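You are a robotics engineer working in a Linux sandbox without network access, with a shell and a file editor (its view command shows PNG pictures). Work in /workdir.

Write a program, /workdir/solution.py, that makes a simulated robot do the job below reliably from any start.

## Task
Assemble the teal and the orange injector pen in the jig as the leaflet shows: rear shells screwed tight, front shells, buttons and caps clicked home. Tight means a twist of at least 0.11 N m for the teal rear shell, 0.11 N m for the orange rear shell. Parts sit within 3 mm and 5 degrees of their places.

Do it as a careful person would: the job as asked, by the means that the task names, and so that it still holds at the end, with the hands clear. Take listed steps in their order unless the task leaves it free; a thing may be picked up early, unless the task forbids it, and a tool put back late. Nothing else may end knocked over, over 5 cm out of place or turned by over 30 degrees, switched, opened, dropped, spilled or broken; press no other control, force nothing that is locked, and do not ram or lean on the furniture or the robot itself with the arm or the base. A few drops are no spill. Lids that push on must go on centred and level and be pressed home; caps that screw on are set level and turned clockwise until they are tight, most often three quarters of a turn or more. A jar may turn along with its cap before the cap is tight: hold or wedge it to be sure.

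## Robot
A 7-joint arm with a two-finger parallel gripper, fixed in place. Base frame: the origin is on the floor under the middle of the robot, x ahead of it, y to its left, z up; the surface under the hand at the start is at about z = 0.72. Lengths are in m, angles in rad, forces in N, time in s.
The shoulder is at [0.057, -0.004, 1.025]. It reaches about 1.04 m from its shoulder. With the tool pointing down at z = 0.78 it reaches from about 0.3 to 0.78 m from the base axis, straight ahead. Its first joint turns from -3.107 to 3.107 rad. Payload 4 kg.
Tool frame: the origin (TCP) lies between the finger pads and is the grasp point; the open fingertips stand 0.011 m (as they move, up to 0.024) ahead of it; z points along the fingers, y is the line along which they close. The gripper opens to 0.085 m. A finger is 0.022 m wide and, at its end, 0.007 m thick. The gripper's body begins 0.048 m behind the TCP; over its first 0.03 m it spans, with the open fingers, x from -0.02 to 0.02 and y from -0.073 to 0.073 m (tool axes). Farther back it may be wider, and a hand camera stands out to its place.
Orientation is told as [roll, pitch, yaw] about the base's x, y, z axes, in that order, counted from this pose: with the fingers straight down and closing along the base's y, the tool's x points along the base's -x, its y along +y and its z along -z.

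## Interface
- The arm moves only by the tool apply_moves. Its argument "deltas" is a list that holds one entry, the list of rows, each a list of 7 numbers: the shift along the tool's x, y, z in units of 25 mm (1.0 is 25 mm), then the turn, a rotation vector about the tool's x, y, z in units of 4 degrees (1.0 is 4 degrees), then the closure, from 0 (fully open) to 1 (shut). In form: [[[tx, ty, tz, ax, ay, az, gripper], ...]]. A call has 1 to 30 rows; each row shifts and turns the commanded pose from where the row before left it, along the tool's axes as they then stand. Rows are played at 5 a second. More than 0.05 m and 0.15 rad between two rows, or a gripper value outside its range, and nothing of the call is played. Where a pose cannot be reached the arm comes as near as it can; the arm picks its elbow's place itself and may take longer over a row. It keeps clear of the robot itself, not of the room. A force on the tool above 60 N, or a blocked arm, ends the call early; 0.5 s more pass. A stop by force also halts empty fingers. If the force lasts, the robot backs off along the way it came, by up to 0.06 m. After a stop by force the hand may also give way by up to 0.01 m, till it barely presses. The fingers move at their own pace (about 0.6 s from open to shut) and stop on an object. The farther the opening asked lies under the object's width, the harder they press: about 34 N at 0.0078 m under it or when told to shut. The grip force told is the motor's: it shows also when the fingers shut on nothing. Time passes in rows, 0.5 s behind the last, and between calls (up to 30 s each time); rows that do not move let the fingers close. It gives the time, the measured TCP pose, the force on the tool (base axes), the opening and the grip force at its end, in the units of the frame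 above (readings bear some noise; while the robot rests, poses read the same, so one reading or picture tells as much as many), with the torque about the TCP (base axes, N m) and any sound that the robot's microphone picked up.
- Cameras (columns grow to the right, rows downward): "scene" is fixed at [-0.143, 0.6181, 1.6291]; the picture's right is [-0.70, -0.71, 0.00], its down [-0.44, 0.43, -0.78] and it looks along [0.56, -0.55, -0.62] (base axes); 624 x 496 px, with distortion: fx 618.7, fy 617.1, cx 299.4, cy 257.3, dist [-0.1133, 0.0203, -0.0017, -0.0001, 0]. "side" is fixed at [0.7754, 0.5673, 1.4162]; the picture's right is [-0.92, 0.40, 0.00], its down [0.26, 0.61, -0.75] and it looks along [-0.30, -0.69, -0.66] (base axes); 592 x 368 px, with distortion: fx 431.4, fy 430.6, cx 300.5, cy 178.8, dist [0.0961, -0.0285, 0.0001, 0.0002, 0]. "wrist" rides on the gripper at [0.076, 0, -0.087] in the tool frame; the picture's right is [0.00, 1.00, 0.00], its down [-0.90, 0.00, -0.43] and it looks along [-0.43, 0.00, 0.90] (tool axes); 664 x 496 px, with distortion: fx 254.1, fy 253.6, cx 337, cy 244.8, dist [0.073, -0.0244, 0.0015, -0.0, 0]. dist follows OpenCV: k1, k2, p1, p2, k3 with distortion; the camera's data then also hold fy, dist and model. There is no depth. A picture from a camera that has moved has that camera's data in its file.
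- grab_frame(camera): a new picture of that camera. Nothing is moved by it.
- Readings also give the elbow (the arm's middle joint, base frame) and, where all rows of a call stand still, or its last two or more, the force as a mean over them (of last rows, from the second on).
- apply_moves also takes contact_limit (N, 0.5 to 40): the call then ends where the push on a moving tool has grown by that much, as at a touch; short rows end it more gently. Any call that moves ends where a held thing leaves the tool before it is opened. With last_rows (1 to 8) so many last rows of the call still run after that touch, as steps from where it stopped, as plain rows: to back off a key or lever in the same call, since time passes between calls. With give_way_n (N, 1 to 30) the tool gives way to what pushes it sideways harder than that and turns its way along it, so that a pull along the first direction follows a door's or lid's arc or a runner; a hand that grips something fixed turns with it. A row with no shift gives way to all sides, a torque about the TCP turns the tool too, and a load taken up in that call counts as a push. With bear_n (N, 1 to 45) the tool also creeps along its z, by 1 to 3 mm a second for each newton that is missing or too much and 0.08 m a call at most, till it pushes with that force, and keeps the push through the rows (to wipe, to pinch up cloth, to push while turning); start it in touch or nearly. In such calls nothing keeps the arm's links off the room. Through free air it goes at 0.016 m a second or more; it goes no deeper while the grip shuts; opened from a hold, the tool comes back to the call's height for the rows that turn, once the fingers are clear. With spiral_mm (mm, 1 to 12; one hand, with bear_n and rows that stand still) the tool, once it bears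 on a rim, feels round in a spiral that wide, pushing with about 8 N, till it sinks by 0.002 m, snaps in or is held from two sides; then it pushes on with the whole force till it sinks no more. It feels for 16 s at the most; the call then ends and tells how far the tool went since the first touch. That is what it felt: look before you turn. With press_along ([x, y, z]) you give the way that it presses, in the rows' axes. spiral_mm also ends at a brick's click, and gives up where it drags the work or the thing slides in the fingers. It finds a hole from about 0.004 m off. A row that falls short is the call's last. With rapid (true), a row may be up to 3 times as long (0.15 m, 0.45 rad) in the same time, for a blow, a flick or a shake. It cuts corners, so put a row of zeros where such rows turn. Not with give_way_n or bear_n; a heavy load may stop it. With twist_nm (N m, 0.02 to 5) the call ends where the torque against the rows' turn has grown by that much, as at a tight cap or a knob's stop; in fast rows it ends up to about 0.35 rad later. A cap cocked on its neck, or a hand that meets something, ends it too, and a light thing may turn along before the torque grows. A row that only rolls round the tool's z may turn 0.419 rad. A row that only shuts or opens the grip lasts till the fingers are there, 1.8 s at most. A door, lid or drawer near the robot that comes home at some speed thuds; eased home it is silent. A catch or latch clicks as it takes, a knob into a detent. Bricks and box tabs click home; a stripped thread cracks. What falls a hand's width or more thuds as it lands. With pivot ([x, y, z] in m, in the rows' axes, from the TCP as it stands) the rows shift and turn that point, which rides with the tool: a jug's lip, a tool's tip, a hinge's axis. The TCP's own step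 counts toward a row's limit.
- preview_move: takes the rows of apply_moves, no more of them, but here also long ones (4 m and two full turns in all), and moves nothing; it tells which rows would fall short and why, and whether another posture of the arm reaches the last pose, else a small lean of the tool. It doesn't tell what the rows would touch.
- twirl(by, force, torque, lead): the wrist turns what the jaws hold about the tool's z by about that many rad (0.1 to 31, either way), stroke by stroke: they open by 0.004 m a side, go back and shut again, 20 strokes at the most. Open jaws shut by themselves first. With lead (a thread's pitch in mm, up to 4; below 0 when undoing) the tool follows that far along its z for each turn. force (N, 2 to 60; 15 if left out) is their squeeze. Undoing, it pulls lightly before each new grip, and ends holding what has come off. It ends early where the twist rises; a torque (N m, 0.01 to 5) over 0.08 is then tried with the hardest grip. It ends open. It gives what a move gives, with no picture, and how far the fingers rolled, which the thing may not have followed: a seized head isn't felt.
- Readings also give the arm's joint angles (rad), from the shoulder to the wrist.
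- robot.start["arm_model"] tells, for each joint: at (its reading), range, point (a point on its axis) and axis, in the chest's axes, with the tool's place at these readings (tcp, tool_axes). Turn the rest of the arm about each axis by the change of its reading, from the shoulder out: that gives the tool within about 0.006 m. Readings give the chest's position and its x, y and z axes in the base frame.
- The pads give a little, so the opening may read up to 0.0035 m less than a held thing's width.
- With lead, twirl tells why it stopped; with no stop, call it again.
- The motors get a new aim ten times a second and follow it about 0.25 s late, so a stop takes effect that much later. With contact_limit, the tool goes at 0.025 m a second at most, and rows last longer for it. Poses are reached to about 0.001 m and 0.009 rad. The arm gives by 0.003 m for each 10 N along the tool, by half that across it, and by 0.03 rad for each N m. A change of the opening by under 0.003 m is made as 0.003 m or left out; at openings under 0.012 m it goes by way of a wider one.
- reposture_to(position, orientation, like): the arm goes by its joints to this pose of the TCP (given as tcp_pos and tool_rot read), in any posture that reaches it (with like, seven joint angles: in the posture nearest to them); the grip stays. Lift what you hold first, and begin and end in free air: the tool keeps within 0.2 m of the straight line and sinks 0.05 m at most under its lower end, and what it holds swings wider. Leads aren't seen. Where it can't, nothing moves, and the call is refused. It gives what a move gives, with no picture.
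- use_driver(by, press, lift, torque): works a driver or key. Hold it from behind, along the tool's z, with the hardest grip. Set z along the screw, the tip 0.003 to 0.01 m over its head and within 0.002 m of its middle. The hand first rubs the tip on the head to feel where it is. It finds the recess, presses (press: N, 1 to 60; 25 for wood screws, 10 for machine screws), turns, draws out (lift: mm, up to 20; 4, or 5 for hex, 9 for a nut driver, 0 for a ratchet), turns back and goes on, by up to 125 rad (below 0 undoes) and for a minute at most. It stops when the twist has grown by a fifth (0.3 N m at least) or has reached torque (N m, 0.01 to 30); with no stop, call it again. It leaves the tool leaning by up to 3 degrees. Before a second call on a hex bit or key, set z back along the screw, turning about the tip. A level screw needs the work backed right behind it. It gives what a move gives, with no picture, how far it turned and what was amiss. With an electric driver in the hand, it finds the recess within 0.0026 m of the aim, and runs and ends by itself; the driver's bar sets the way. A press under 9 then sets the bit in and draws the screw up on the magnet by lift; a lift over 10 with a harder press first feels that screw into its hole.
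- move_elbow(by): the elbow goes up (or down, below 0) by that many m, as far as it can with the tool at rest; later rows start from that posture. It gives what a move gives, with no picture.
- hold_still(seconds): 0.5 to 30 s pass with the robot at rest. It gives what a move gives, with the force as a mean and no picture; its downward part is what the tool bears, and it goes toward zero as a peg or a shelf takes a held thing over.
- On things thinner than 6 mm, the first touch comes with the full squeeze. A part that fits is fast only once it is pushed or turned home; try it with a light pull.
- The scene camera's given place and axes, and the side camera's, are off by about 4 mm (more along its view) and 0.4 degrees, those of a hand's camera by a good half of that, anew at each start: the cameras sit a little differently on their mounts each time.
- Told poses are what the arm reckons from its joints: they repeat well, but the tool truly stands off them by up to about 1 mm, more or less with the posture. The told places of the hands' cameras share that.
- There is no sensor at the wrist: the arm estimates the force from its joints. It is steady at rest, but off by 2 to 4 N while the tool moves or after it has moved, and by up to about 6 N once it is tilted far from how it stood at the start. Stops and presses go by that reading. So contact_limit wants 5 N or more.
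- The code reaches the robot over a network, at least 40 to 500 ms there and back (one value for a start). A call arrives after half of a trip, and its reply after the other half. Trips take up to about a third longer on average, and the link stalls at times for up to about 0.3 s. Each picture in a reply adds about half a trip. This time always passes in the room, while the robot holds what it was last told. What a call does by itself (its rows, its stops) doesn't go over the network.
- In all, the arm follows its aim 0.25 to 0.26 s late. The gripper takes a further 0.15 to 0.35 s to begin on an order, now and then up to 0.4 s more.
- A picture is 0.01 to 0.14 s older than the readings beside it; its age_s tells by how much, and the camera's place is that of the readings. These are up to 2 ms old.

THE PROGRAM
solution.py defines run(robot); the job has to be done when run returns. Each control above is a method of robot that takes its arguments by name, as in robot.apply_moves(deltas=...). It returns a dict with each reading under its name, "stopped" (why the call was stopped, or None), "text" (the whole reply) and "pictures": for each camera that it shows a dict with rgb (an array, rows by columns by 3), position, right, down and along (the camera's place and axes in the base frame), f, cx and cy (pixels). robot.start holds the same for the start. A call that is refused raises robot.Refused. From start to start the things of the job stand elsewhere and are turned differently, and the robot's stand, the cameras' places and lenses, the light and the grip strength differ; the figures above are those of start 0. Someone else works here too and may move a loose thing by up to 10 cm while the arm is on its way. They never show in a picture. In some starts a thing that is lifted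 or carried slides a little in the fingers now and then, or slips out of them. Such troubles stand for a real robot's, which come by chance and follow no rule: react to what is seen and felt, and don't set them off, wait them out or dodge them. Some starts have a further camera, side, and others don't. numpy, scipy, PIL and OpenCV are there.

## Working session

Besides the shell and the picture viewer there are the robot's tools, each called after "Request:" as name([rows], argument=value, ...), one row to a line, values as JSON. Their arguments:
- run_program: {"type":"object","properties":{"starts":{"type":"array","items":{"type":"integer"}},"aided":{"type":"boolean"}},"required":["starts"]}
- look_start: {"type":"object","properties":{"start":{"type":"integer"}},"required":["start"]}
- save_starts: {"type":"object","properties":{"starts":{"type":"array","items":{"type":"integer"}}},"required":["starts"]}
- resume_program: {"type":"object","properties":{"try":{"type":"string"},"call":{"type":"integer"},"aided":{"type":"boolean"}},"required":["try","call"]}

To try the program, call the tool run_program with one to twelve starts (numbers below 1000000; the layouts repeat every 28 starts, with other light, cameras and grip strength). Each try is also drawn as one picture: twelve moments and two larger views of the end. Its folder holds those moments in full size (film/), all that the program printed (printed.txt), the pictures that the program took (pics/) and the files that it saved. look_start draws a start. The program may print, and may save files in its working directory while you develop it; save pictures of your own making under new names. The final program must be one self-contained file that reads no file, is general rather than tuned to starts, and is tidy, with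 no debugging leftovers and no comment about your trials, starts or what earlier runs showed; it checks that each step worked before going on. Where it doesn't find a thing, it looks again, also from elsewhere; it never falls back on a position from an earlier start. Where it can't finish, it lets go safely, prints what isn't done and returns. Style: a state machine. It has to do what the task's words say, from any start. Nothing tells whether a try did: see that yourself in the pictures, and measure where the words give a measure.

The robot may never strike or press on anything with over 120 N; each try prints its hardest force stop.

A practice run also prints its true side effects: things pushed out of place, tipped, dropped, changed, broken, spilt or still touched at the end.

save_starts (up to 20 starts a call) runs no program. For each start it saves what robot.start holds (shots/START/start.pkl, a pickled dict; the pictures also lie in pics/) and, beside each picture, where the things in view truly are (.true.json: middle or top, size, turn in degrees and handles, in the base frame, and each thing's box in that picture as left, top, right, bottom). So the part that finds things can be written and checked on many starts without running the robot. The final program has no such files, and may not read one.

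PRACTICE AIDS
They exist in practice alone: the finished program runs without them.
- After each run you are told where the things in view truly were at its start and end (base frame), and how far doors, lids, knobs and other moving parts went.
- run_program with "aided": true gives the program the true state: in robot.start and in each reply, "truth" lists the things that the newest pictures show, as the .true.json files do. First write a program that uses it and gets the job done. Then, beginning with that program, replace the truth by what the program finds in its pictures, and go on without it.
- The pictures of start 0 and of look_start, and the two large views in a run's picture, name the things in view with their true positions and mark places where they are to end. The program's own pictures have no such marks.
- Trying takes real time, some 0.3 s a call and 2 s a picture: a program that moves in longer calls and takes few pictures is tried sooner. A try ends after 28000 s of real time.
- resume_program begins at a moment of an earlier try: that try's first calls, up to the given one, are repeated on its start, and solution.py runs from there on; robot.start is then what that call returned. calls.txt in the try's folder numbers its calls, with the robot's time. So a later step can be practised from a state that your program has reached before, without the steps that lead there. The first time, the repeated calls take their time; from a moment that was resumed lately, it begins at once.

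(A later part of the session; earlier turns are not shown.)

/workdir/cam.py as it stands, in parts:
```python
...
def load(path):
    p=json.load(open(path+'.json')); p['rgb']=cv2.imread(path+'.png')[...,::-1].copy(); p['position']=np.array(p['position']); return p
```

View /workdir/v/a.png

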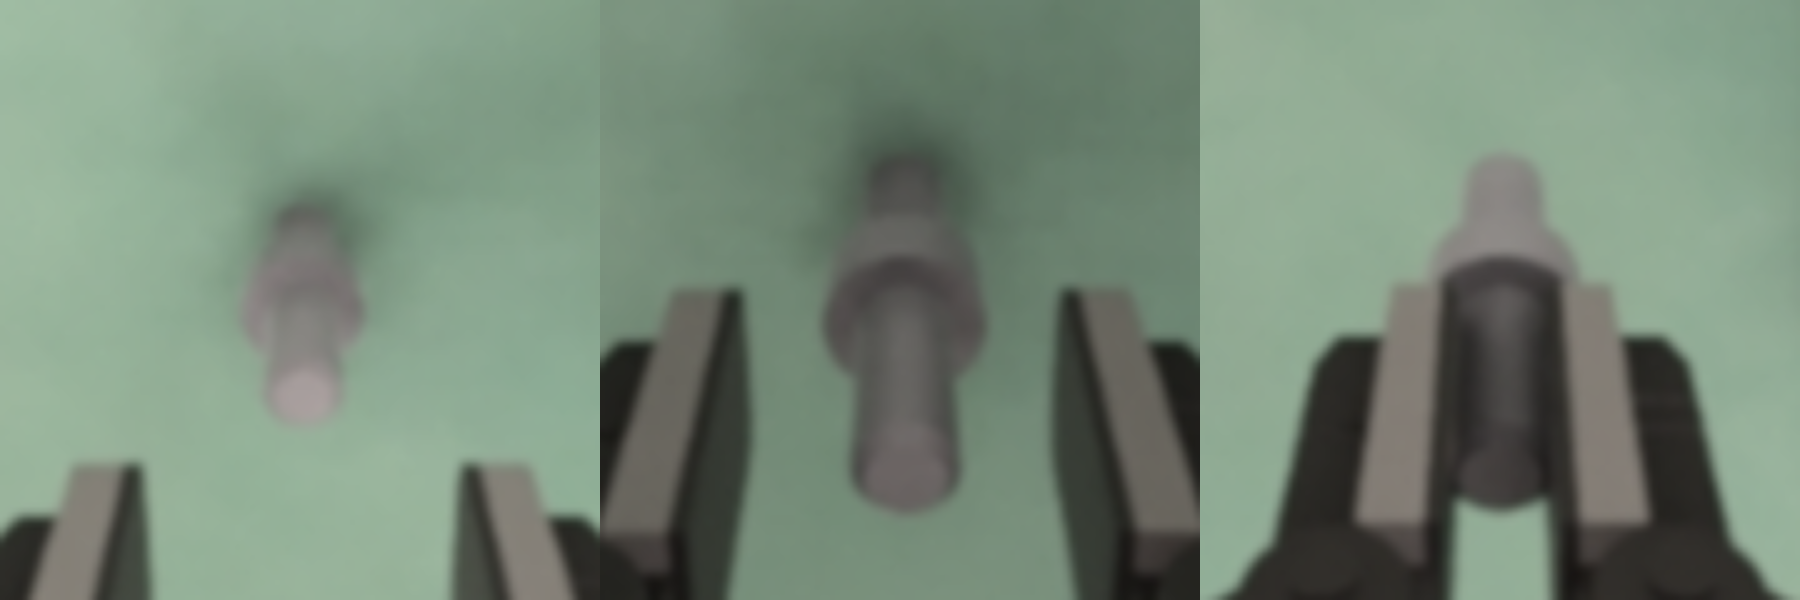

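```bash
cd /workdir
python3 - <<'E'
import pickle,numpy as np
for n in range(0,28,3):
    s=pickle.load(open(f'shots/{n}/start.pkl','rb')); m=s['arm_model']; print(n,s['chest position'],np.round(m['point'][1],3),m['point'][0],s['tcp_pos'],s['joint angles'])
E
head -14 runs/014_start16/printed.txt | cut -c1-120; grep -h "stop stopped" runs/009_start2/printed.txt | sed 's/.*stop stopped/stopped/' | cut -c1-260 | head -4;  sed -n 1,60p exp2.py
```

```text
0 [-0.0, 0.0001, 1.0248] [ 0.056 -0.004  0.   ] [0.06, 0.0, -0.1284] [0.4177, -0.3432, 0.9741] [-0.707, 0.499, 0.098, 1.433, -0.051, 1.213, -2.332]
3 [-0.0001, -0.0001, 1.0248] [ 0.064 -0.004  0.   ] [0.06, 0.0, -0.1284] [0.4848, -0.0689, 1.0207] [0.7, 0.724, 1.588, 1.592, -0.724, 1.566, -2.243]
6 [0.0001, -0.0001, 1.0248] [ 0.056 -0.004  0.   ] [0.06, 0.0, -0.1284] [0.4256, -0.3469, 0.9688] [-0.698, 0.52, 0.105, 1.414, -0.056, 1.211, -2.334]
9 [0.0001, -0.0001, 1.0247] [ 0.057 -0.005  0.   ] [0.06, 0.0, -0.1284] [0.4386, -0.3016, 0.9741] [-0.525, 0.475, 0.232, 1.48, -0.113, 1.199, -2.367]
12 [-0.0002, 0.0002, 1.0248] [ 0.061 -0.005  0.   ] [0.06, 0.0, -0.1284] [0.4314, -0.1578, 1.0543] [0.264, 0.295, 0.899, 1.585, -0.234, 1.379, -2.482]
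15 [0.0001, -0.0, 1.0249] [0.065 0.003 0.   ] [0.06, 0.0, -0.1284] [0.4561, -0.0597, 1.0384] [2.068, -0.798, 1.412, 1.641, 0.787, 1.635, 2.482]
18 [-0.0, 0.0, 1.0249] [ 0.058 -0.005  0.   ] [0.06, 0.0, -0.1284] [0.465, -0.2816, 1.0158] [-0.323, 0.48, 0.469, 1.365, -0.216, 1.346, -2.347]
21 [-0.0002, -0.0, 1.0247] [ 0.058 -0.005  0.   ] [0.06, 0.0, -0.1284] [0.4906, 0.0972, 1.0745] [-0.452, 0.536, -1.155, 1.368, 0.49, 1.541, 2.484]
24 [0.0, -0.0001, 1.0247] [0.056 0.004 0.   ] [0.06, 0.0, -0.1284] [0.4578, -0.0479, 1.0398] [-2.407, -0.724, -1.473, 1.581, -0.721, 1.627, -2.227]
27 [0.0, -0.0001, 1.0251] [ 0.064 -0.004  0.   ] [0.06, 0.0, -0.1284] [0.3365, 0.3131, 1.0514] [0.824, 0.267, -0.026, 1.527, 0.007, 1.347, 2.292]
[ 0.2  0.3 -0.7] 6.6 [-0.782, 0.506, 0.251, 1.552, -0.136, 1.1, -1.356] None
[-0.1  0.2  0.1] 8.4 [-0.527, 0.476, 0.168, 1.593, -0.087, 1.079, -1.424] None
[0.  0.4 0. ] 10.1 [-0.29, 0.459, 0.045, 1.618, -0.021, 1.063, -1.515] None
[0.  0.3 0.3] 11.8 [-0.031, 0.456, -0.042, 1.625, 0.021, 1.059, -1.59] None
[-0.9  0.3 -0.5] 13.4 [0.211, 0.469, -0.159, 1.613, 0.086, 1.066, -1.682] None
[-0.9 -0.3  0.4] 15.2 [0.475, 0.492, -0.239, 1.581, 0.129, 1.084, -1.754] None
[-1.4 -0.8 -0.6] 16.9 [0.721, 0.532, -0.347, 1.536, 0.195, 1.11, -1.829] None
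[-0.8  0.2 -0.4] 22.0 [0.374, 0.974, -0.941, 0.946, 0.73, 1.504, 1.131] None
[-0.9 -0.7 -0.5] 23.8 [0.079, 0.946, -0.918, 0.998, 0.705, 1.471, 1.145] None
[-1.  -1.1  0.2] 25.4 [-0.215, 0.934, -0.913, 1.018, 0.691, 1.463, 1.173] None
[-1.1 -0.   0.4] 27.2 [-0.487, 0.923, -0.878, 1.019, 0.668, 1.452, 1.211] None
[-0.2 -0.6 -0.1] 29.1 [-0.75, 0.927, -0.84, 0.984, 0.642, 1.461, 1.262] None
[-0.6 -0.5  0.4] 30.9 [-1.007, 0.93, -0.794, 0.946, 0.613, 1.464, 1.306] None

stopped in row 1: the force on the tool changed by as much as was asked; the commanded pose now lies on the row's line, as far along as the tool got {'stopped in row 1': "the force on the tool changed by as much as was asked; the commanded pose now lies on the
stopped in row 2: the force on the tool changed by as much as was asked; the commanded pose now lies on the row's line, as far along as the tool got {'stopped in row 2': "the force on the tool changed by as much as was asked; the commanded pose now lies on the
stopped in row 3: the force on the tool changed by as much as was asked; the commanded pose now lies on the row's line, as far along as the tool got {'stopped in row 3': "the force on the tool changed by as much as was asked; the commanded pose now lies on the
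stopped in row 2: the force on the tool changed by as much as was asked; the commanded pose now lies on the row's line, as far along as the tool got {'stopped in row 2': "the force on the tool changed by as much as was asked; the commanded pose now lies on the
def run(robot):
    a=Arm(robot); G=1.; a.g=1-0.020/0.085
    def tr():
        r=robot.grab_frame(camera='scene')
        x=[(t['centre'],t['yaw'],t['tilt']) for t in r['truth'] if t['name'][:7] in ('teal fr','teal re') ]
        return x,'rel',(x[1][1]-x[0][1]+180)%360-180
    def sh(tag,*x):
        l=a.last; print(tag,l['time'],l['tcp_pos'],l['tool_rot'],'j7',l['joint angles'][6],'F',l['contact_force'],'M',l['moment'][2],l['finger_force'],l.get('heard',''),(l['stopped'] or '')[:40],*x)
    def roll(ang,per=0.4,dz=0,**kw):
        n=int(np.ceil(abs(ang)/per)); a.play([[0,0,dz/n/0.025,0,0,np.degrees(ang/n)/4,a.g]]*n,**kw)
    def mv(d): a.play([[*(a.R.T@np.array(d)/0.025).tolist(),0,0,0,a.g],[0,0,0,0,0,0,a.g]])
    def grip(g): a.g=g; a.play([[0,0,0,0,0,0,g]])
    mv([0,0,0.017]); sh('rel',tr()); grip(0.5); roll(-5.2); sh('back'); grip(G)
    P=np.array([0.6752,0.0902,a.p[2]])
    for F,lat,tw in ((30,0,0.3),(40,0,0.3),(45,0,0.3),(40,0.006,0.3),(40,0.012,0.3),(40,0.012,0.4),(40,0.012,0.5),(40,0.018,0.6),(40,0.018,0.8)):
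        mv([0,lat,-0.002]); sh('side %s %s %s'%(F,lat,tw))
        a.play([[0,0,0,0,0,0,a.g]]*5,bear_n=F); sh('press')
        roll(0.5,per=0.03,bear_n=F,twist_nm=tw); sh('turn',*tr())
        if not a.last['stopped']: mv([0,-lat,F*0.0006])
        for j in range(2): mv((np.array(a.last['contact_force'])-[1,0.5,0])*[0.0003,0.0003,0.0006]+[*(P-a.p)[:2],0])
        sh('rel')
    print('\n'*3000)
```

```bash
cd /workdir && ls && cat src/1_shapes.py
```

```text
base.py
cam.py
data.py
dev.py
exp1.py
exp2.py
leaf.py
mont.py
mounts.pkl
pics
rect.py
runs
shapes0.py
shots
solution.py
src
start0
t1.py
t10.py
t11.py
t12.py
t13.py
t2.py
t3.py
t4.py
t5.py
t6.py
t7.py
t8.py
t9.py
v
vis.py
"""Assembles the teal and the orange injector pen in the jig, in the order of the leaflet.

Everything is found with the hand camera: the parts are solids of revolution that are matched by colour
and then fitted to the edges in the pictures. Grasps and paths are planned over a height map of the
table. The job itself is the state machine in class Job, at the end of the file.
"""
from dataclasses import dataclass, replace
from functools import lru_cache

import cv2
import numpy as np
from scipy.spatial.transform import Rotation

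MM = 1e-3
UP = np.array([0.0, 0.0, 1.0])
TABLE = 0.72
PLATE = TABLE + 12 * MM                     # top of the trays and of the jig
AREA = np.array([[0.2, -0.7], [1.05, 0.7]])  # corners of the region that is searched and mapped
COLOURS = ("teal", "orange")


# ---------------------------------------------------------------- geometry

def unit(v):
    return v / np.maximum(np.linalg.norm(v, axis=-1, keepdims=True), 1e-12)


def turn(rotvec):
    return Rotation.from_rotvec(rotvec).as_matrix()


def across(axis):
    """Two unit vectors at right angles to an axis and to each other."""
    u = unit(np.cross(axis, [1.0, 0, 0] if abs(axis[0]) < 0.8 else [0, 1.0, 0]))
    return u, np.cross(axis, u)


def level(angle):
    return np.stack([np.cos(angle), np.sin(angle), np.zeros_like(angle)], -1)


def ramp(x, zero, one):
    return np.clip((x - zero) / (one - zero), 0, 1)


def disc(radius):
    k = np.arange(-int(radius), int(radius) + 1)
    return (np.hypot(k[:, None], k) <= radius).astype(np.uint8)


def grid(cell):
    """Middles of the cells that cover AREA, as an array of x by y by 2."""
    x, y = (np.arange(lo + cell / 2, hi, cell) for lo, hi in AREA.T)
    return np.stack(np.meshgrid(x, y, indexing="ij"), -1)


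def at_height(xy, z):
    return np.concatenate([xy, np.broadcast_to(z, xy.shape[:-1])[..., None]], -1)


def pierce(origins, ways, bands):
    """Where rays enter and leave cylinders (rows of base, axis, length, radius), in units of their ways."""
    base, axis, length, radius = bands[:, :3], bands[:, 3:6], bands[:, 6], bands[:, 7]
    h = origins @ axis.T - (base * axis).sum(1)
    dh = ways @ axis.T
    dh = np.where(abs(dh) < 1e-9, 1e-9, dh)
    a = (ways * ways).sum(1)[:, None] - dh * dh + 1e-12
    b = (origins * ways).sum(1)[:, None] - ways @ base.T - h * dh
    c = (origins * origins).sum(1)[:, None] - 2 * origins @ base.T + (base * base).sum(1) - h * h - radius ** 2
    square = b * b - a * c
    root = np.sqrt(np.maximum(square, 0))
    ends = -h / dh, (length - h) / dh
    enter = np.maximum((-b - root) / a, np.minimum(*ends))
    leave = np.minimum((-b + root) / a, np.maximum(*ends))
    return np.where((square > 0) & (leave > enter), enter, np.inf), leave


# ---------------------------------------------------------------- the things on the table

class Shape:
    """A solid of revolution: bands of (top, radius, look) from the bottom up, and its rims (height, radius), in mm."""

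    def __init__(self, bands, rims, hole=0.0):
        self.tops = np.array([band[0] for band in bands]) * MM
        self.bottoms = np.r_[0, self.tops[:-1]]
        self.radii = np.array([band[1] for band in bands]) * MM
        self.looks = [band[2] for band in bands]
        self.rims = np.array(rims).reshape(-1, 2) * MM
        self.hole = hole * MM
        self.length, self.radius = self.tops[-1], self.radii.max()


SHAPES = {
    "nose cap": Shape([(32, 14.55, "hue")], [(0.4, 14.55), (31.6, 14.55), (31.6, 11.2)]),
    "front shell": Shape(
        [(28, 11.1, "pale"), (34, 14.6, "pale"), (56, 14.6, "hue"), (62, 14.6, "pale"), (70, 11.1, "pale")],
        [(0.4, 11.1), (28, 14.6), (34, 14.6), (56, 14.6), (62, 14.6), (69.3, 11.1), (69.3, 7.55)]),
    "syringe": Shape(
        [(18, 4.5, "pale"), (40, 7.1, None), (78, 7.35, "hue"), (80, 7.1, None), (82, 10.3, None)],
        [(0.3, 4.5), (40, 7.35), (81, 10.3)]),
    "plunger rod": Shape(
        [(24.5, 5.1, "pale"), (33.5, 8.9, "pale"), (58, 5.1, "pale")],
        [(0.6, 5.1), (24.7, 8.9), (33.3, 8.9), (57.4, 5.1)]),
    "spring": Shape([(34, 7.3, "wire")], [(0.7, 7.3), (33.3, 7.3)]),
    "rear shell": Shape(
        [(22, 14.55, "pale"), (68, 14.55, "hue"), (76, 14.55, "pale"), (84, 7.9, "pale")],
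        [(0.3, 14.55), (22, 14.55), (68, 14.55), (76, 14.55), (83.8, 7.9)]),
    "trigger button": Shape([(15, 10.5, "hue"), (16, 9.6, "hue")], [(0.2, 10.5), (15, 10.5)]),
    "safety cap": Shape([(3, 14.7, "pale"), (21, 14.7, "hue"), (22, 12.8, "hue")], [(0.2, 14.7), (22, 12.8)]),
    "nest": Shape([(16, 19.85, "hue")], [(0, 19.85), (15.7, 19.85), (15.7, 15)], hole=15),
    "tall tube": Shape([(36, 11.5, None)], []),
    "short tube": Shape([(16, 9.5, None)], []),
    "peg": Shape([(12, 5, None)], []),
    "stud": Shape([(5, 7, None)], []),
    "low ring": Shape([(4, 17, None)], [], hole=15),
    "socket": Shape([(16, 18, None)], [], hole=15),
}


@dataclass(eq=False)
class Thing:
    """A part, a nest or a post of a tray. Its axis runs from its base (the end that belongs below) to its top."""
    kind: str
    colour: str
    base: np.ndarray
    axis: np.ndarray

    def __str__(self):
        return f"{self.colour} {self.kind}" if self.colour else self.kind

    @property
    def shape(self):
        return SHAPES[self.kind]

    @property
    def centre(self):
        return self.base + self.axis * self.shape.length / 2

    @property
    def bands(self):
        s = self.shape
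        return np.c_[self.base + s.bottoms[:, None] * self.axis, np.tile(self.axis, (len(s.tops), 1)),
                     s.tops - s.bottoms, s.radii]

    def shift(self, twist):
        """Moves the thing by a shift and a turn about its centre."""
        centre = self.centre + twist[:3]
        self.axis = turn(twist[3:]) @ self.axis
        self.base = centre - self.axis * self.shape.length / 2

    def skin(self, gap, margin=0.0):
        """Points on circles about the axis, along the whole length."""
        s, (u, v) = self.shape, across(self.axis)
        points = []
        for bottom, top, radius in zip(s.bottoms, s.tops, s.radii + margin):
            h = np.linspace(bottom, top, int((top - bottom) / gap) + 2)[:, None, None]
            t = np.linspace(0, 2 * np.pi, max(8, int(2 * np.pi * radius / gap)), endpoint=False)[:, None]
            points.append((self.base + h * self.axis + radius * (np.cos(t) * u + np.sin(t) * v)).reshape(-1, 3))
        return np.concatenate(points)

    def outline(self, eye, gap=1.5 * MM):
        """Points on the rims and on the contour as seen from a place, with their tangents."""
        s, (u, v) = self.shape, across(self.axis)
        points, tangents = [], []
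        for h, radius in s.rims:
            t = np.linspace(0, 2 * np.pi, int(2 * np.pi * radius / gap), endpoint=False)[:, None]
            points.append(self.base + h * self.axis + radius * (np.cos(t) * u + np.sin(t) * v))
            tangents.append(np.cos(t) * v - np.sin(t) * u)
        out = eye - self.base
        out -= (out @ self.axis) * self.axis
        side = np.cross(self.axis, unit(out))
        for bottom, top, radius in zip(s.bottoms, s.tops, s.radii):
            cos = radius / max(np.linalg.norm(out), 1e-9)
            h = np.arange(bottom + gap / 2, top, gap)[:, None]
            for sign in (1, -1) if cos < 0.75 else ():
                points.append(self.base + h * self.axis + radius * (cos * unit(out) + sign * np.sqrt(1 - cos ** 2) * side))
                tangents.append(np.tile(self.axis, (len(h), 1)))
        return np.concatenate(points), np.concatenate(tangents)


@dataclass(eq=False)
class Plate:
    """A tray or the jig: a rectangle that stands 12 mm above the table."""
    middle: np.ndarray
    heading: float
    half: np.ndarray

    def local(self, xy):
        return (xy - self.middle) @ turn(UP * self.heading)[:2, :2]

    def place(self, local):
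        return local @ turn(UP * self.heading)[:2, :2].T + self.middle

    def outside(self, xy):
        """How far points lie outside the rim; below 0 on the plate."""
        return (abs(self.local(xy)) - self.half).max(-1)


# ---------------------------------------------------------------- the hand

def fingertip(opening):
    """How far the fingertips stand ahead of the TCP."""
    return np.sqrt(57.5 ** 2 - (opening / MM / 2 - 5.7) ** 2) * MM - 33 * MM


def hand_boxes(opening):
    """The hand as boxes (lowest corner, highest corner) in the tool frame; the last four lie behind the camera."""
    y, tip = opening / MM / 2, fingertip(opening) / MM
    finger = np.array([[(-11, y, tip - 37.5), (11, y + 8, tip)],
                       [(-11, y + 8, tip - 37.5), (11, y + 12.5, tip - 7)],
                       [(-14, y + 8, tip - 45), (14, y + 17, tip - 32)],
                       [(-20, y + 1, tip - 60), (20, y + 32, tip - 39)],
                       [(-20, y, -95), (20, max(y + 32, 65), tip - 57)]])
    other = finger * (1, -1, 1)
    body = np.array([[(-20, -30, -95), (20, 30, -50)],
                     [(-58, -40, -120), (40, 40, -84)],
                     [(40, -16, -120), (98, 16, -81)],
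                     [(-42, -48, -165), (80, 48, -135)],
                     [(-46, -50, -330), (46, 50, -120)]])
    return np.sort(np.concatenate([finger, other, body]), 1) * MM
```

```bash
cd /workdir && cat src/2_vision.py
```

```text
# ---------------------------------------------------------------- pictures

def sample(image, pixels):
    """The image's values at pixels (column, row) of any array shape; 0 outside the picture."""
    flat = pixels.reshape(-1, 2).astype(np.float32)
    padded = np.concatenate([flat, np.zeros((1024 - len(flat) % 1024, 2), np.float32)]).reshape(-1, 1024, 2)
    values = cv2.remap(image, padded, None, cv2.INTER_LINEAR).reshape(-1, *image.shape[2:])
    return values[:len(flat)].reshape(pixels.shape[:-1] + image.shape[2:])


@lru_cache(4)
def pixel_rays(size, lens):
    """The way that each pixel looks, in the camera's axes."""
    pixels = np.stack(np.meshgrid(np.arange(size[1]), np.arange(size[0])), -1).reshape(-1, 1, 2).astype(float)
    matrix = np.array([[lens[0], 0, lens[2]], [0, lens[1], lens[3]], [0, 0, 1]])
    flat = cv2.undistortPoints(pixels, matrix, np.array(lens[4:])).reshape(*size, 2)
    return at_height(flat, 1.0).astype(np.float32)


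class View:
    """A picture of the hand camera, with maps of what each pixel looks like."""

    def __init__(self, picture, tcp, tool, opening, mount):
        self.told_eye = np.array(picture["position"], float)
        self.told_axes = np.array([picture["right"], picture["down"], picture["along"]], float)
        self.lens = (picture["f"], picture.get("fy", picture["f"]), picture["cx"], picture["cy"],
                     *picture.get("dist", [0.0] * 5))
        self.remount(mount)
        self.image = cv2.GaussianBlur(np.asarray(picture["rgb"], np.float32), (0, 0), 0.6)
        self.rays = pixel_rays(self.image.shape[:2], self.lens)
        self.clear = self.beside_hand(tcp, tool, opening)
        self.classify()

    def remount(self, mount):
        """Corrects the told place of the camera by a shift and a turn in its own axes."""
        self.eye = self.told_eye + mount[:3] @ self.told_axes
        self.axes = turn(-mount[3:]) @ self.told_axes

    def project(self, points):
        fx, fy, cx, cy, k1, k2, p1, p2, k3 = self.lens
        seen = (points - self.eye) @ self.axes.T
        depth = np.maximum(seen[..., 2], 1e-3)
        x, y = np.clip(seen[..., 0] / depth, -1.6, 1.6), np.clip(seen[..., 1] / depth, -1.25, 1.25)
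        r2 = x * x + y * y
        q = np.minimum(r2, 2.7)
        k = 1 + q * (k1 + q * (k2 + q * k3))
        return np.stack([(x * k + 2 * p1 * x * y + p2 * (r2 + 2 * x * x)) * fx + cx,
                         (y * k + 2 * p2 * x * y + p1 * (r2 + 2 * y * y)) * fy + cy], -1)

    def beside_hand(self, tcp, tool, opening):
        """1 at the pixels that the hand does not hide."""
        ways = self.rays[::2, ::2] @ (self.axes @ tool).astype(np.float32) + np.float32(1e-7)
        eye = (self.eye - tcp) @ tool
        hidden = np.zeros(ways.shape[:2], bool)
        for box in hand_boxes(opening)[:-4]:
            a, b = ((corner - eye).astype(np.float32) / ways for corner in box)
            hidden |= np.maximum(np.minimum(a, b).max(-1), 0) < np.maximum(a, b).min(-1)
        clear = cv2.resize(np.float32(~hidden), self.image.shape[1::-1], interpolation=cv2.INTER_NEAREST)
        return cv2.erode(clear, disc(2.5), borderValue=0)

    def classify(self):
        """Tells colours by how they differ from the green of the table, which takes out light and colour cast."""
        red, green, blue = np.moveaxis(self.image + 3, -1, 0)
        greenish = (abs(red / green - 0.75) < 0.13) & (abs(blue / green - 0.86) < 0.13) & (green > 70) & (self.clear > 0)
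        table = np.median(self.image[greenish], 0) + 3 if greenish.sum() > 500 else np.array([130, 165, 145])
        red, self.light, blue = np.float32([red / table[0], green / table[1], blue / table[2]])
        warmth, blueness = np.log(red / self.light), np.log(blue / self.light)
        self.looks = {
            "teal": ramp(self.light - red, 0.08, 0.24),
            "orange": ramp(red - blue, 0.35, 0.7),
            "table": ramp(np.hypot(warmth, blueness), 0.11, 0.06) * ramp(self.light, 0.35, 0.5),
            "grey": ramp(warmth, 0.05, 0.13) * ramp(warmth - blueness, 0.6, 0.3),
        }
        detail = abs(self.light - cv2.GaussianBlur(self.light, (0, 0), 1.5))
        self.grain = cv2.GaussianBlur(detail, (0, 0), 1.2)

    def ground(self, z):
        """Where each pixel's ray meets a level plane."""
        ways = self.rays @ self.axes.astype(np.float32)
        return self.eye[:2] + ways[..., :2] * ((z - self.eye[2]) / np.minimum(ways[..., 2], -1e-3))[..., None]

    def know_plates(self, plates):
        """Tells grey and white things from the trays and the jig behind them."""
        ground, pale = self.ground(PLATE), self.looks["grey"] * ramp(self.light, 0.3, 0.45)
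        self.bare = self.looks["table"].copy()
        for plate in plates:
            outside = plate.outside(ground)
            on = (outside < 0) & (self.clear > 0) & (self.looks["grey"] > 0.5)
            if on.sum() > 50:
                shade = np.median(self.light[on])
                unlike = ramp(self.light / shade, *((0.85, 0.7) if shade > 0.7 else (1.25, 1.6)))
                pale = np.where(outside < 1.5 * MM, self.looks["grey"] * unlike, pale)
                self.bare = np.where(on, 1 - unlike, self.bare)
        self.looks["pale"] = np.float32(pale)
        self.looks["wire"] = np.float32(ramp(cv2.GaussianBlur(self.looks["pale"], (0, 0), 1.0), 0.1, 0.6)
                                        * ramp(self.grain, 0.01, 0.03))

    def without(self, things, margin=0.7 * MM):
        """1 at the pixels that neither the hand nor one of the things takes up."""
        free = self.clear.copy()
        for thing in things:
            if (thing.centre - self.eye) @ self.axes[2] < 0.03:
                continue
            u, v = across(thing.axis)
            t = np.linspace(0, 2 * np.pi, 16, endpoint=False)[:, None]
            for band in thing.bands:
                ring = band[:3] + (band[7] + margin) * (np.cos(t) * u + np.sin(t) * v)
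                pixels = self.project(np.concatenate([ring, ring + band[6] * thing.axis]))
                if thing.shape.hole:
                    for loop in (pixels[:16], (pixels[:16] + pixels[16:]) / 2, pixels[16:]):
                        cv2.polylines(free, [np.int32(loop.round())], True, 0, 4)
                else:
                    cv2.fillConvexPoly(free, cv2.convexHull(np.int32(pixels.round())), 0)
        return free


def mosaic(views, values, xy, z):
    """The mean over the views of one map each, at places on a level plane."""
    total = weight = 0
    for view, value in zip(views, values):
        pixels = view.project(at_height(xy, z))
        near = sample(view.clear, pixels) / ((xy - view.eye[:2]) ** 2).sum(-1).clip(0.03) ** 2
        total, weight = total + near * sample(value, pixels), weight + near
    return np.float32(total / (weight + 1))


# ---------------------------------------------------------------- matching by colour

SLANTS = 36     # directions of view, from along a thing's axis to against it, that have a stencil each


@lru_cache(None)
def stencils(kind, count=48):
    """For each slant, points that cover the thing's picture and as many around it, with the look they stand for.

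    The points are given as (toward the camera, sideways, along the axis) from the thing's centre."""
    shape = SHAPES[kind]
    bands = Thing(kind, None, -UP * shape.length / 2, UP).bands
    is_hue = np.array([look == "hue" for look in shape.looks])
    known = np.array([look is not None for look in shape.looks])
    points, hues, weights = [], [], []
    for slant in np.linspace(0, np.pi, SLANTS + 1):
        eye = 0.25 * np.array([np.sin(slant), 0, np.cos(slant)])
        u, v = np.meshgrid(np.arange(-56, 57) * MM, np.arange(-26, 27) * MM)
        ways = (u[..., None] * np.cross(unit(eye), (0, 1, 0)) + v[..., None] * (0, 1, 0) - eye).reshape(-1, 3)
        enter, _ = pierce(np.tile(eye, (len(ways), 1)), ways, bands)
        band, depth = enter.argmin(1), enter.min(1)
        hit = np.isfinite(depth)
        gap, label = cv2.distanceTransformWithLabels(np.uint8(~hit).reshape(u.shape), cv2.DIST_L2, 5,
                                                     labelType=cv2.DIST_LABEL_PIXEL)
        nearest = np.flatnonzero(hit)[label.ravel() - 1]
        spots = eye + ways * depth[nearest, None]
        solid = np.hypot(spots[:, 0], spots[:, 1]) >= shape.hole
        inside = np.flatnonzero(hit & known[band] & solid)
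        around = np.flatnonzero((gap.ravel() > 2) & (gap.ravel() < 5) & known[band[nearest]])
        share = len(inside) / max((hit & solid).sum(), 1)
        inside, around = (x if len(x) else np.zeros(1, int) for x in (inside, around))
        order = np.random.default_rng(0).permutation
        chosen = np.r_[np.resize(order(inside), count), np.resize(order(around), count)]
        points.append(spots[chosen])
        hues.append(is_hue[band[nearest[chosen]]])
        weights.append(min(1.0, 2 * share))
    return np.float32(points), np.array(hues), np.array(weights)


def likeness(kind, colour, centres, axes, views, frees):
    """How well a thing at each of many poses explains the pictures (1 at best), and how many views' worth saw it."""
    points, hues, weights = stencils(kind)
    half = points.shape[1] // 2
    plain = "wire" if "wire" in SHAPES[kind].looks else "pale"
    sums, seen = np.zeros((len(centres), 2)), np.zeros((len(centres), 2))
    for view, free in zip(views, frees):
        pixels = view.project(centres)
        index = np.flatnonzero((abs(pixels / view.clear.shape[::-1] - 0.5) < 0.5).all(1))
        if not len(index):
            continue
        axis, to_eye = axes[index], view.eye - centres[index]
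        cos = (unit(to_eye) * axis).sum(1)
        out = unit(unit(to_eye) - cos[:, None] * axis)
        slant = np.round(np.arccos(cos.clip(-1, 1)) / np.pi * SLANTS).astype(int)
        frame = np.float32(np.stack([out, np.cross(axis, out), axis], 1))
        pixels = view.project(points[slant] @ frame + centres[index, None])
        maps = sample(cv2.merge([view.looks[plain], view.looks[colour or plain], free]), pixels)
        weight = maps[..., 2] * (weights[slant] * ramp(np.linalg.norm(to_eye, axis=1), 0.6, 0.35))[:, None]
        value = np.where(hues[slant], maps[..., 1], maps[..., 0])
        sums[index] += (weight * value).reshape(-1, 2, half).mean(2)
        seen[index] += weight.reshape(-1, 2, half).mean(2)
    return sums[:, 0] / (seen[:, 0] + 0.1) - sums[:, 1] / (seen[:, 1] + 0.02), seen[:, 0]


# ---------------------------------------------------------------- fitting to edges

def edge_points(view, thing, others):
    """The points of a thing's outline that a view can show, with their tangents."""
    points, tangents = thing.outline(view.eye)
    keep = sample(view.clear, view.project(points)) > 0.99
    points, tangents = points[keep], tangents[keep]
    if len(points):
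        bands = np.concatenate([t.bands for t in [thing, *others] if t is thing or not t.shape.hole])
        bands[:, :3] += 0.15 * MM * bands[:, 3:6]
        bands[:, 6:] -= (0.3 * MM, 0.2 * MM)
        enter, leave = pierce(points, view.eye - points, bands)
        keep = ~((enter < 1) & (leave > 0)).any(1)
        points, tangents = points[keep], tangents[keep]
    return points, tangents


def edges_near(view, points, tangents, reach):
    """For outline points: how their pixels move with them across the outline, and the offsets and strengths of edges."""
    pixels = view.project(points)
    slopes = np.stack([view.project(points + 1e-5 * way) - pixels for way in np.eye(3)], -1) / 1e-5
    along = np.einsum("nij,nj->ni", slopes, tangents)
    normal = unit(along[:, ::-1] * (-1, 1))
    steps = np.arange(-reach - 1.5, reach + 1.51, 0.5)
    profile = sample(view.image, pixels[:, None] + steps[:, None] * normal[:, None])
    change = np.linalg.norm(profile[:, 4:] - profile[:, :-4], axis=2)
    a, b, c = change[:, :-2], change[:, 1:-1], change[:, 2:]
    offsets = steps[3:-3] + 0.25 * (a - c) / np.minimum(a - 2 * b + c, -1e-6)
    peak = (b > a) & (b >= c)
    size = np.minimum(np.linalg.norm(along, axis=1) * MM, 1.5)
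    return np.einsum("nij,ni->nj", slopes, normal), offsets * peak, peak * b * b / (b * b + 20.0 ** 2), size


def fit(loose, views, others=(), mount=None, blurs=(3, 2, 1.3, 0.9, 0.6, 0.5)):
    """Moves things till their outlines lie on the edges in the pictures, and gives the share that does, for each.

    loose holds (thing, moves): the rows of moves are the twists that the thing may make, each as long as is
    likely. A mount that is passed in is corrected along with them."""
    ends = np.cumsum([0 if mount is None else 6] + [len(moves) for _, moves in loose])
    spread = np.array([3 * MM] * 3 + [0.005] * 3)
    state = np.zeros(ends[-1])
    if mount is not None:
        state[:6] = mount / spread
    everything = [thing for thing, _ in loose] + list(others)
    for blur in blurs:
        rows, found, owners = [], [], []
        for view in views:
            for i, (thing, moves) in enumerate(loose):
                near = [t for t in everything if t is not thing and np.linalg.norm(t.centre - thing.centre) < 0.15]
                points, tangents = edge_points(view, thing, near)
                if not len(points):
                    continue
                pull, *edges = edges_near(view, points, tangents, np.ceil(2.5 * blur))
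                row = np.zeros((len(points), len(state)))
                row[:, ends[i]:ends[i + 1]] = np.c_[pull, np.cross(points - thing.centre, pull)] @ moves.T
                if mount is not None:
                    row[:, :6] = -np.c_[pull @ view.axes.T, np.cross(points - view.eye, pull) @ view.axes.T] * spread
                rows.append(row)
                found.append(edges)
                owners.append(np.full(len(points), i))
        if not rows:
            return np.zeros(len(loose))
        rows, owners = np.concatenate(rows), np.concatenate(owners)
        offsets, strengths, sizes = (np.concatenate(column) for column in zip(*found))
        step = np.zeros(len(state))
        for _ in range(8):
            votes = strengths * np.exp(-0.5 * ((offsets - (rows @ step)[:, None]) / blur) ** 2)
            support = votes.sum(1)
            aim = (votes * offsets).sum(1) / (support + 1e-9)
            weighted = rows.T * (sizes * support / (support + 0.3) / (4 * blur ** 2 + 1))
            step = np.linalg.solve(weighted @ rows + np.eye(len(state)), weighted @ aim - state)
        state += step
        for i, (thing, moves) in enumerate(loose):
            thing.shift(step[ends[i]:ends[i + 1]] @ moves)
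        if mount is not None:
            mount[:] = state[:6] * spread
            for view in views:
                view.remount(mount)
    return np.bincount(owners, sizes * support.clip(0, 1), len(loose)) / (np.bincount(owners, sizes, len(loose)) + 3)


def twists(shifts=(), turns=()):
    """Moves for fit, from shifts and turns."""
    return np.array([np.r_[s, 0, 0, 0] for s in shifts] + [np.r_[0, 0, 0, t] for t in turns]).reshape(-1, 6)


SLIDING = twists(4 * MM * np.eye(3)[:2])
```

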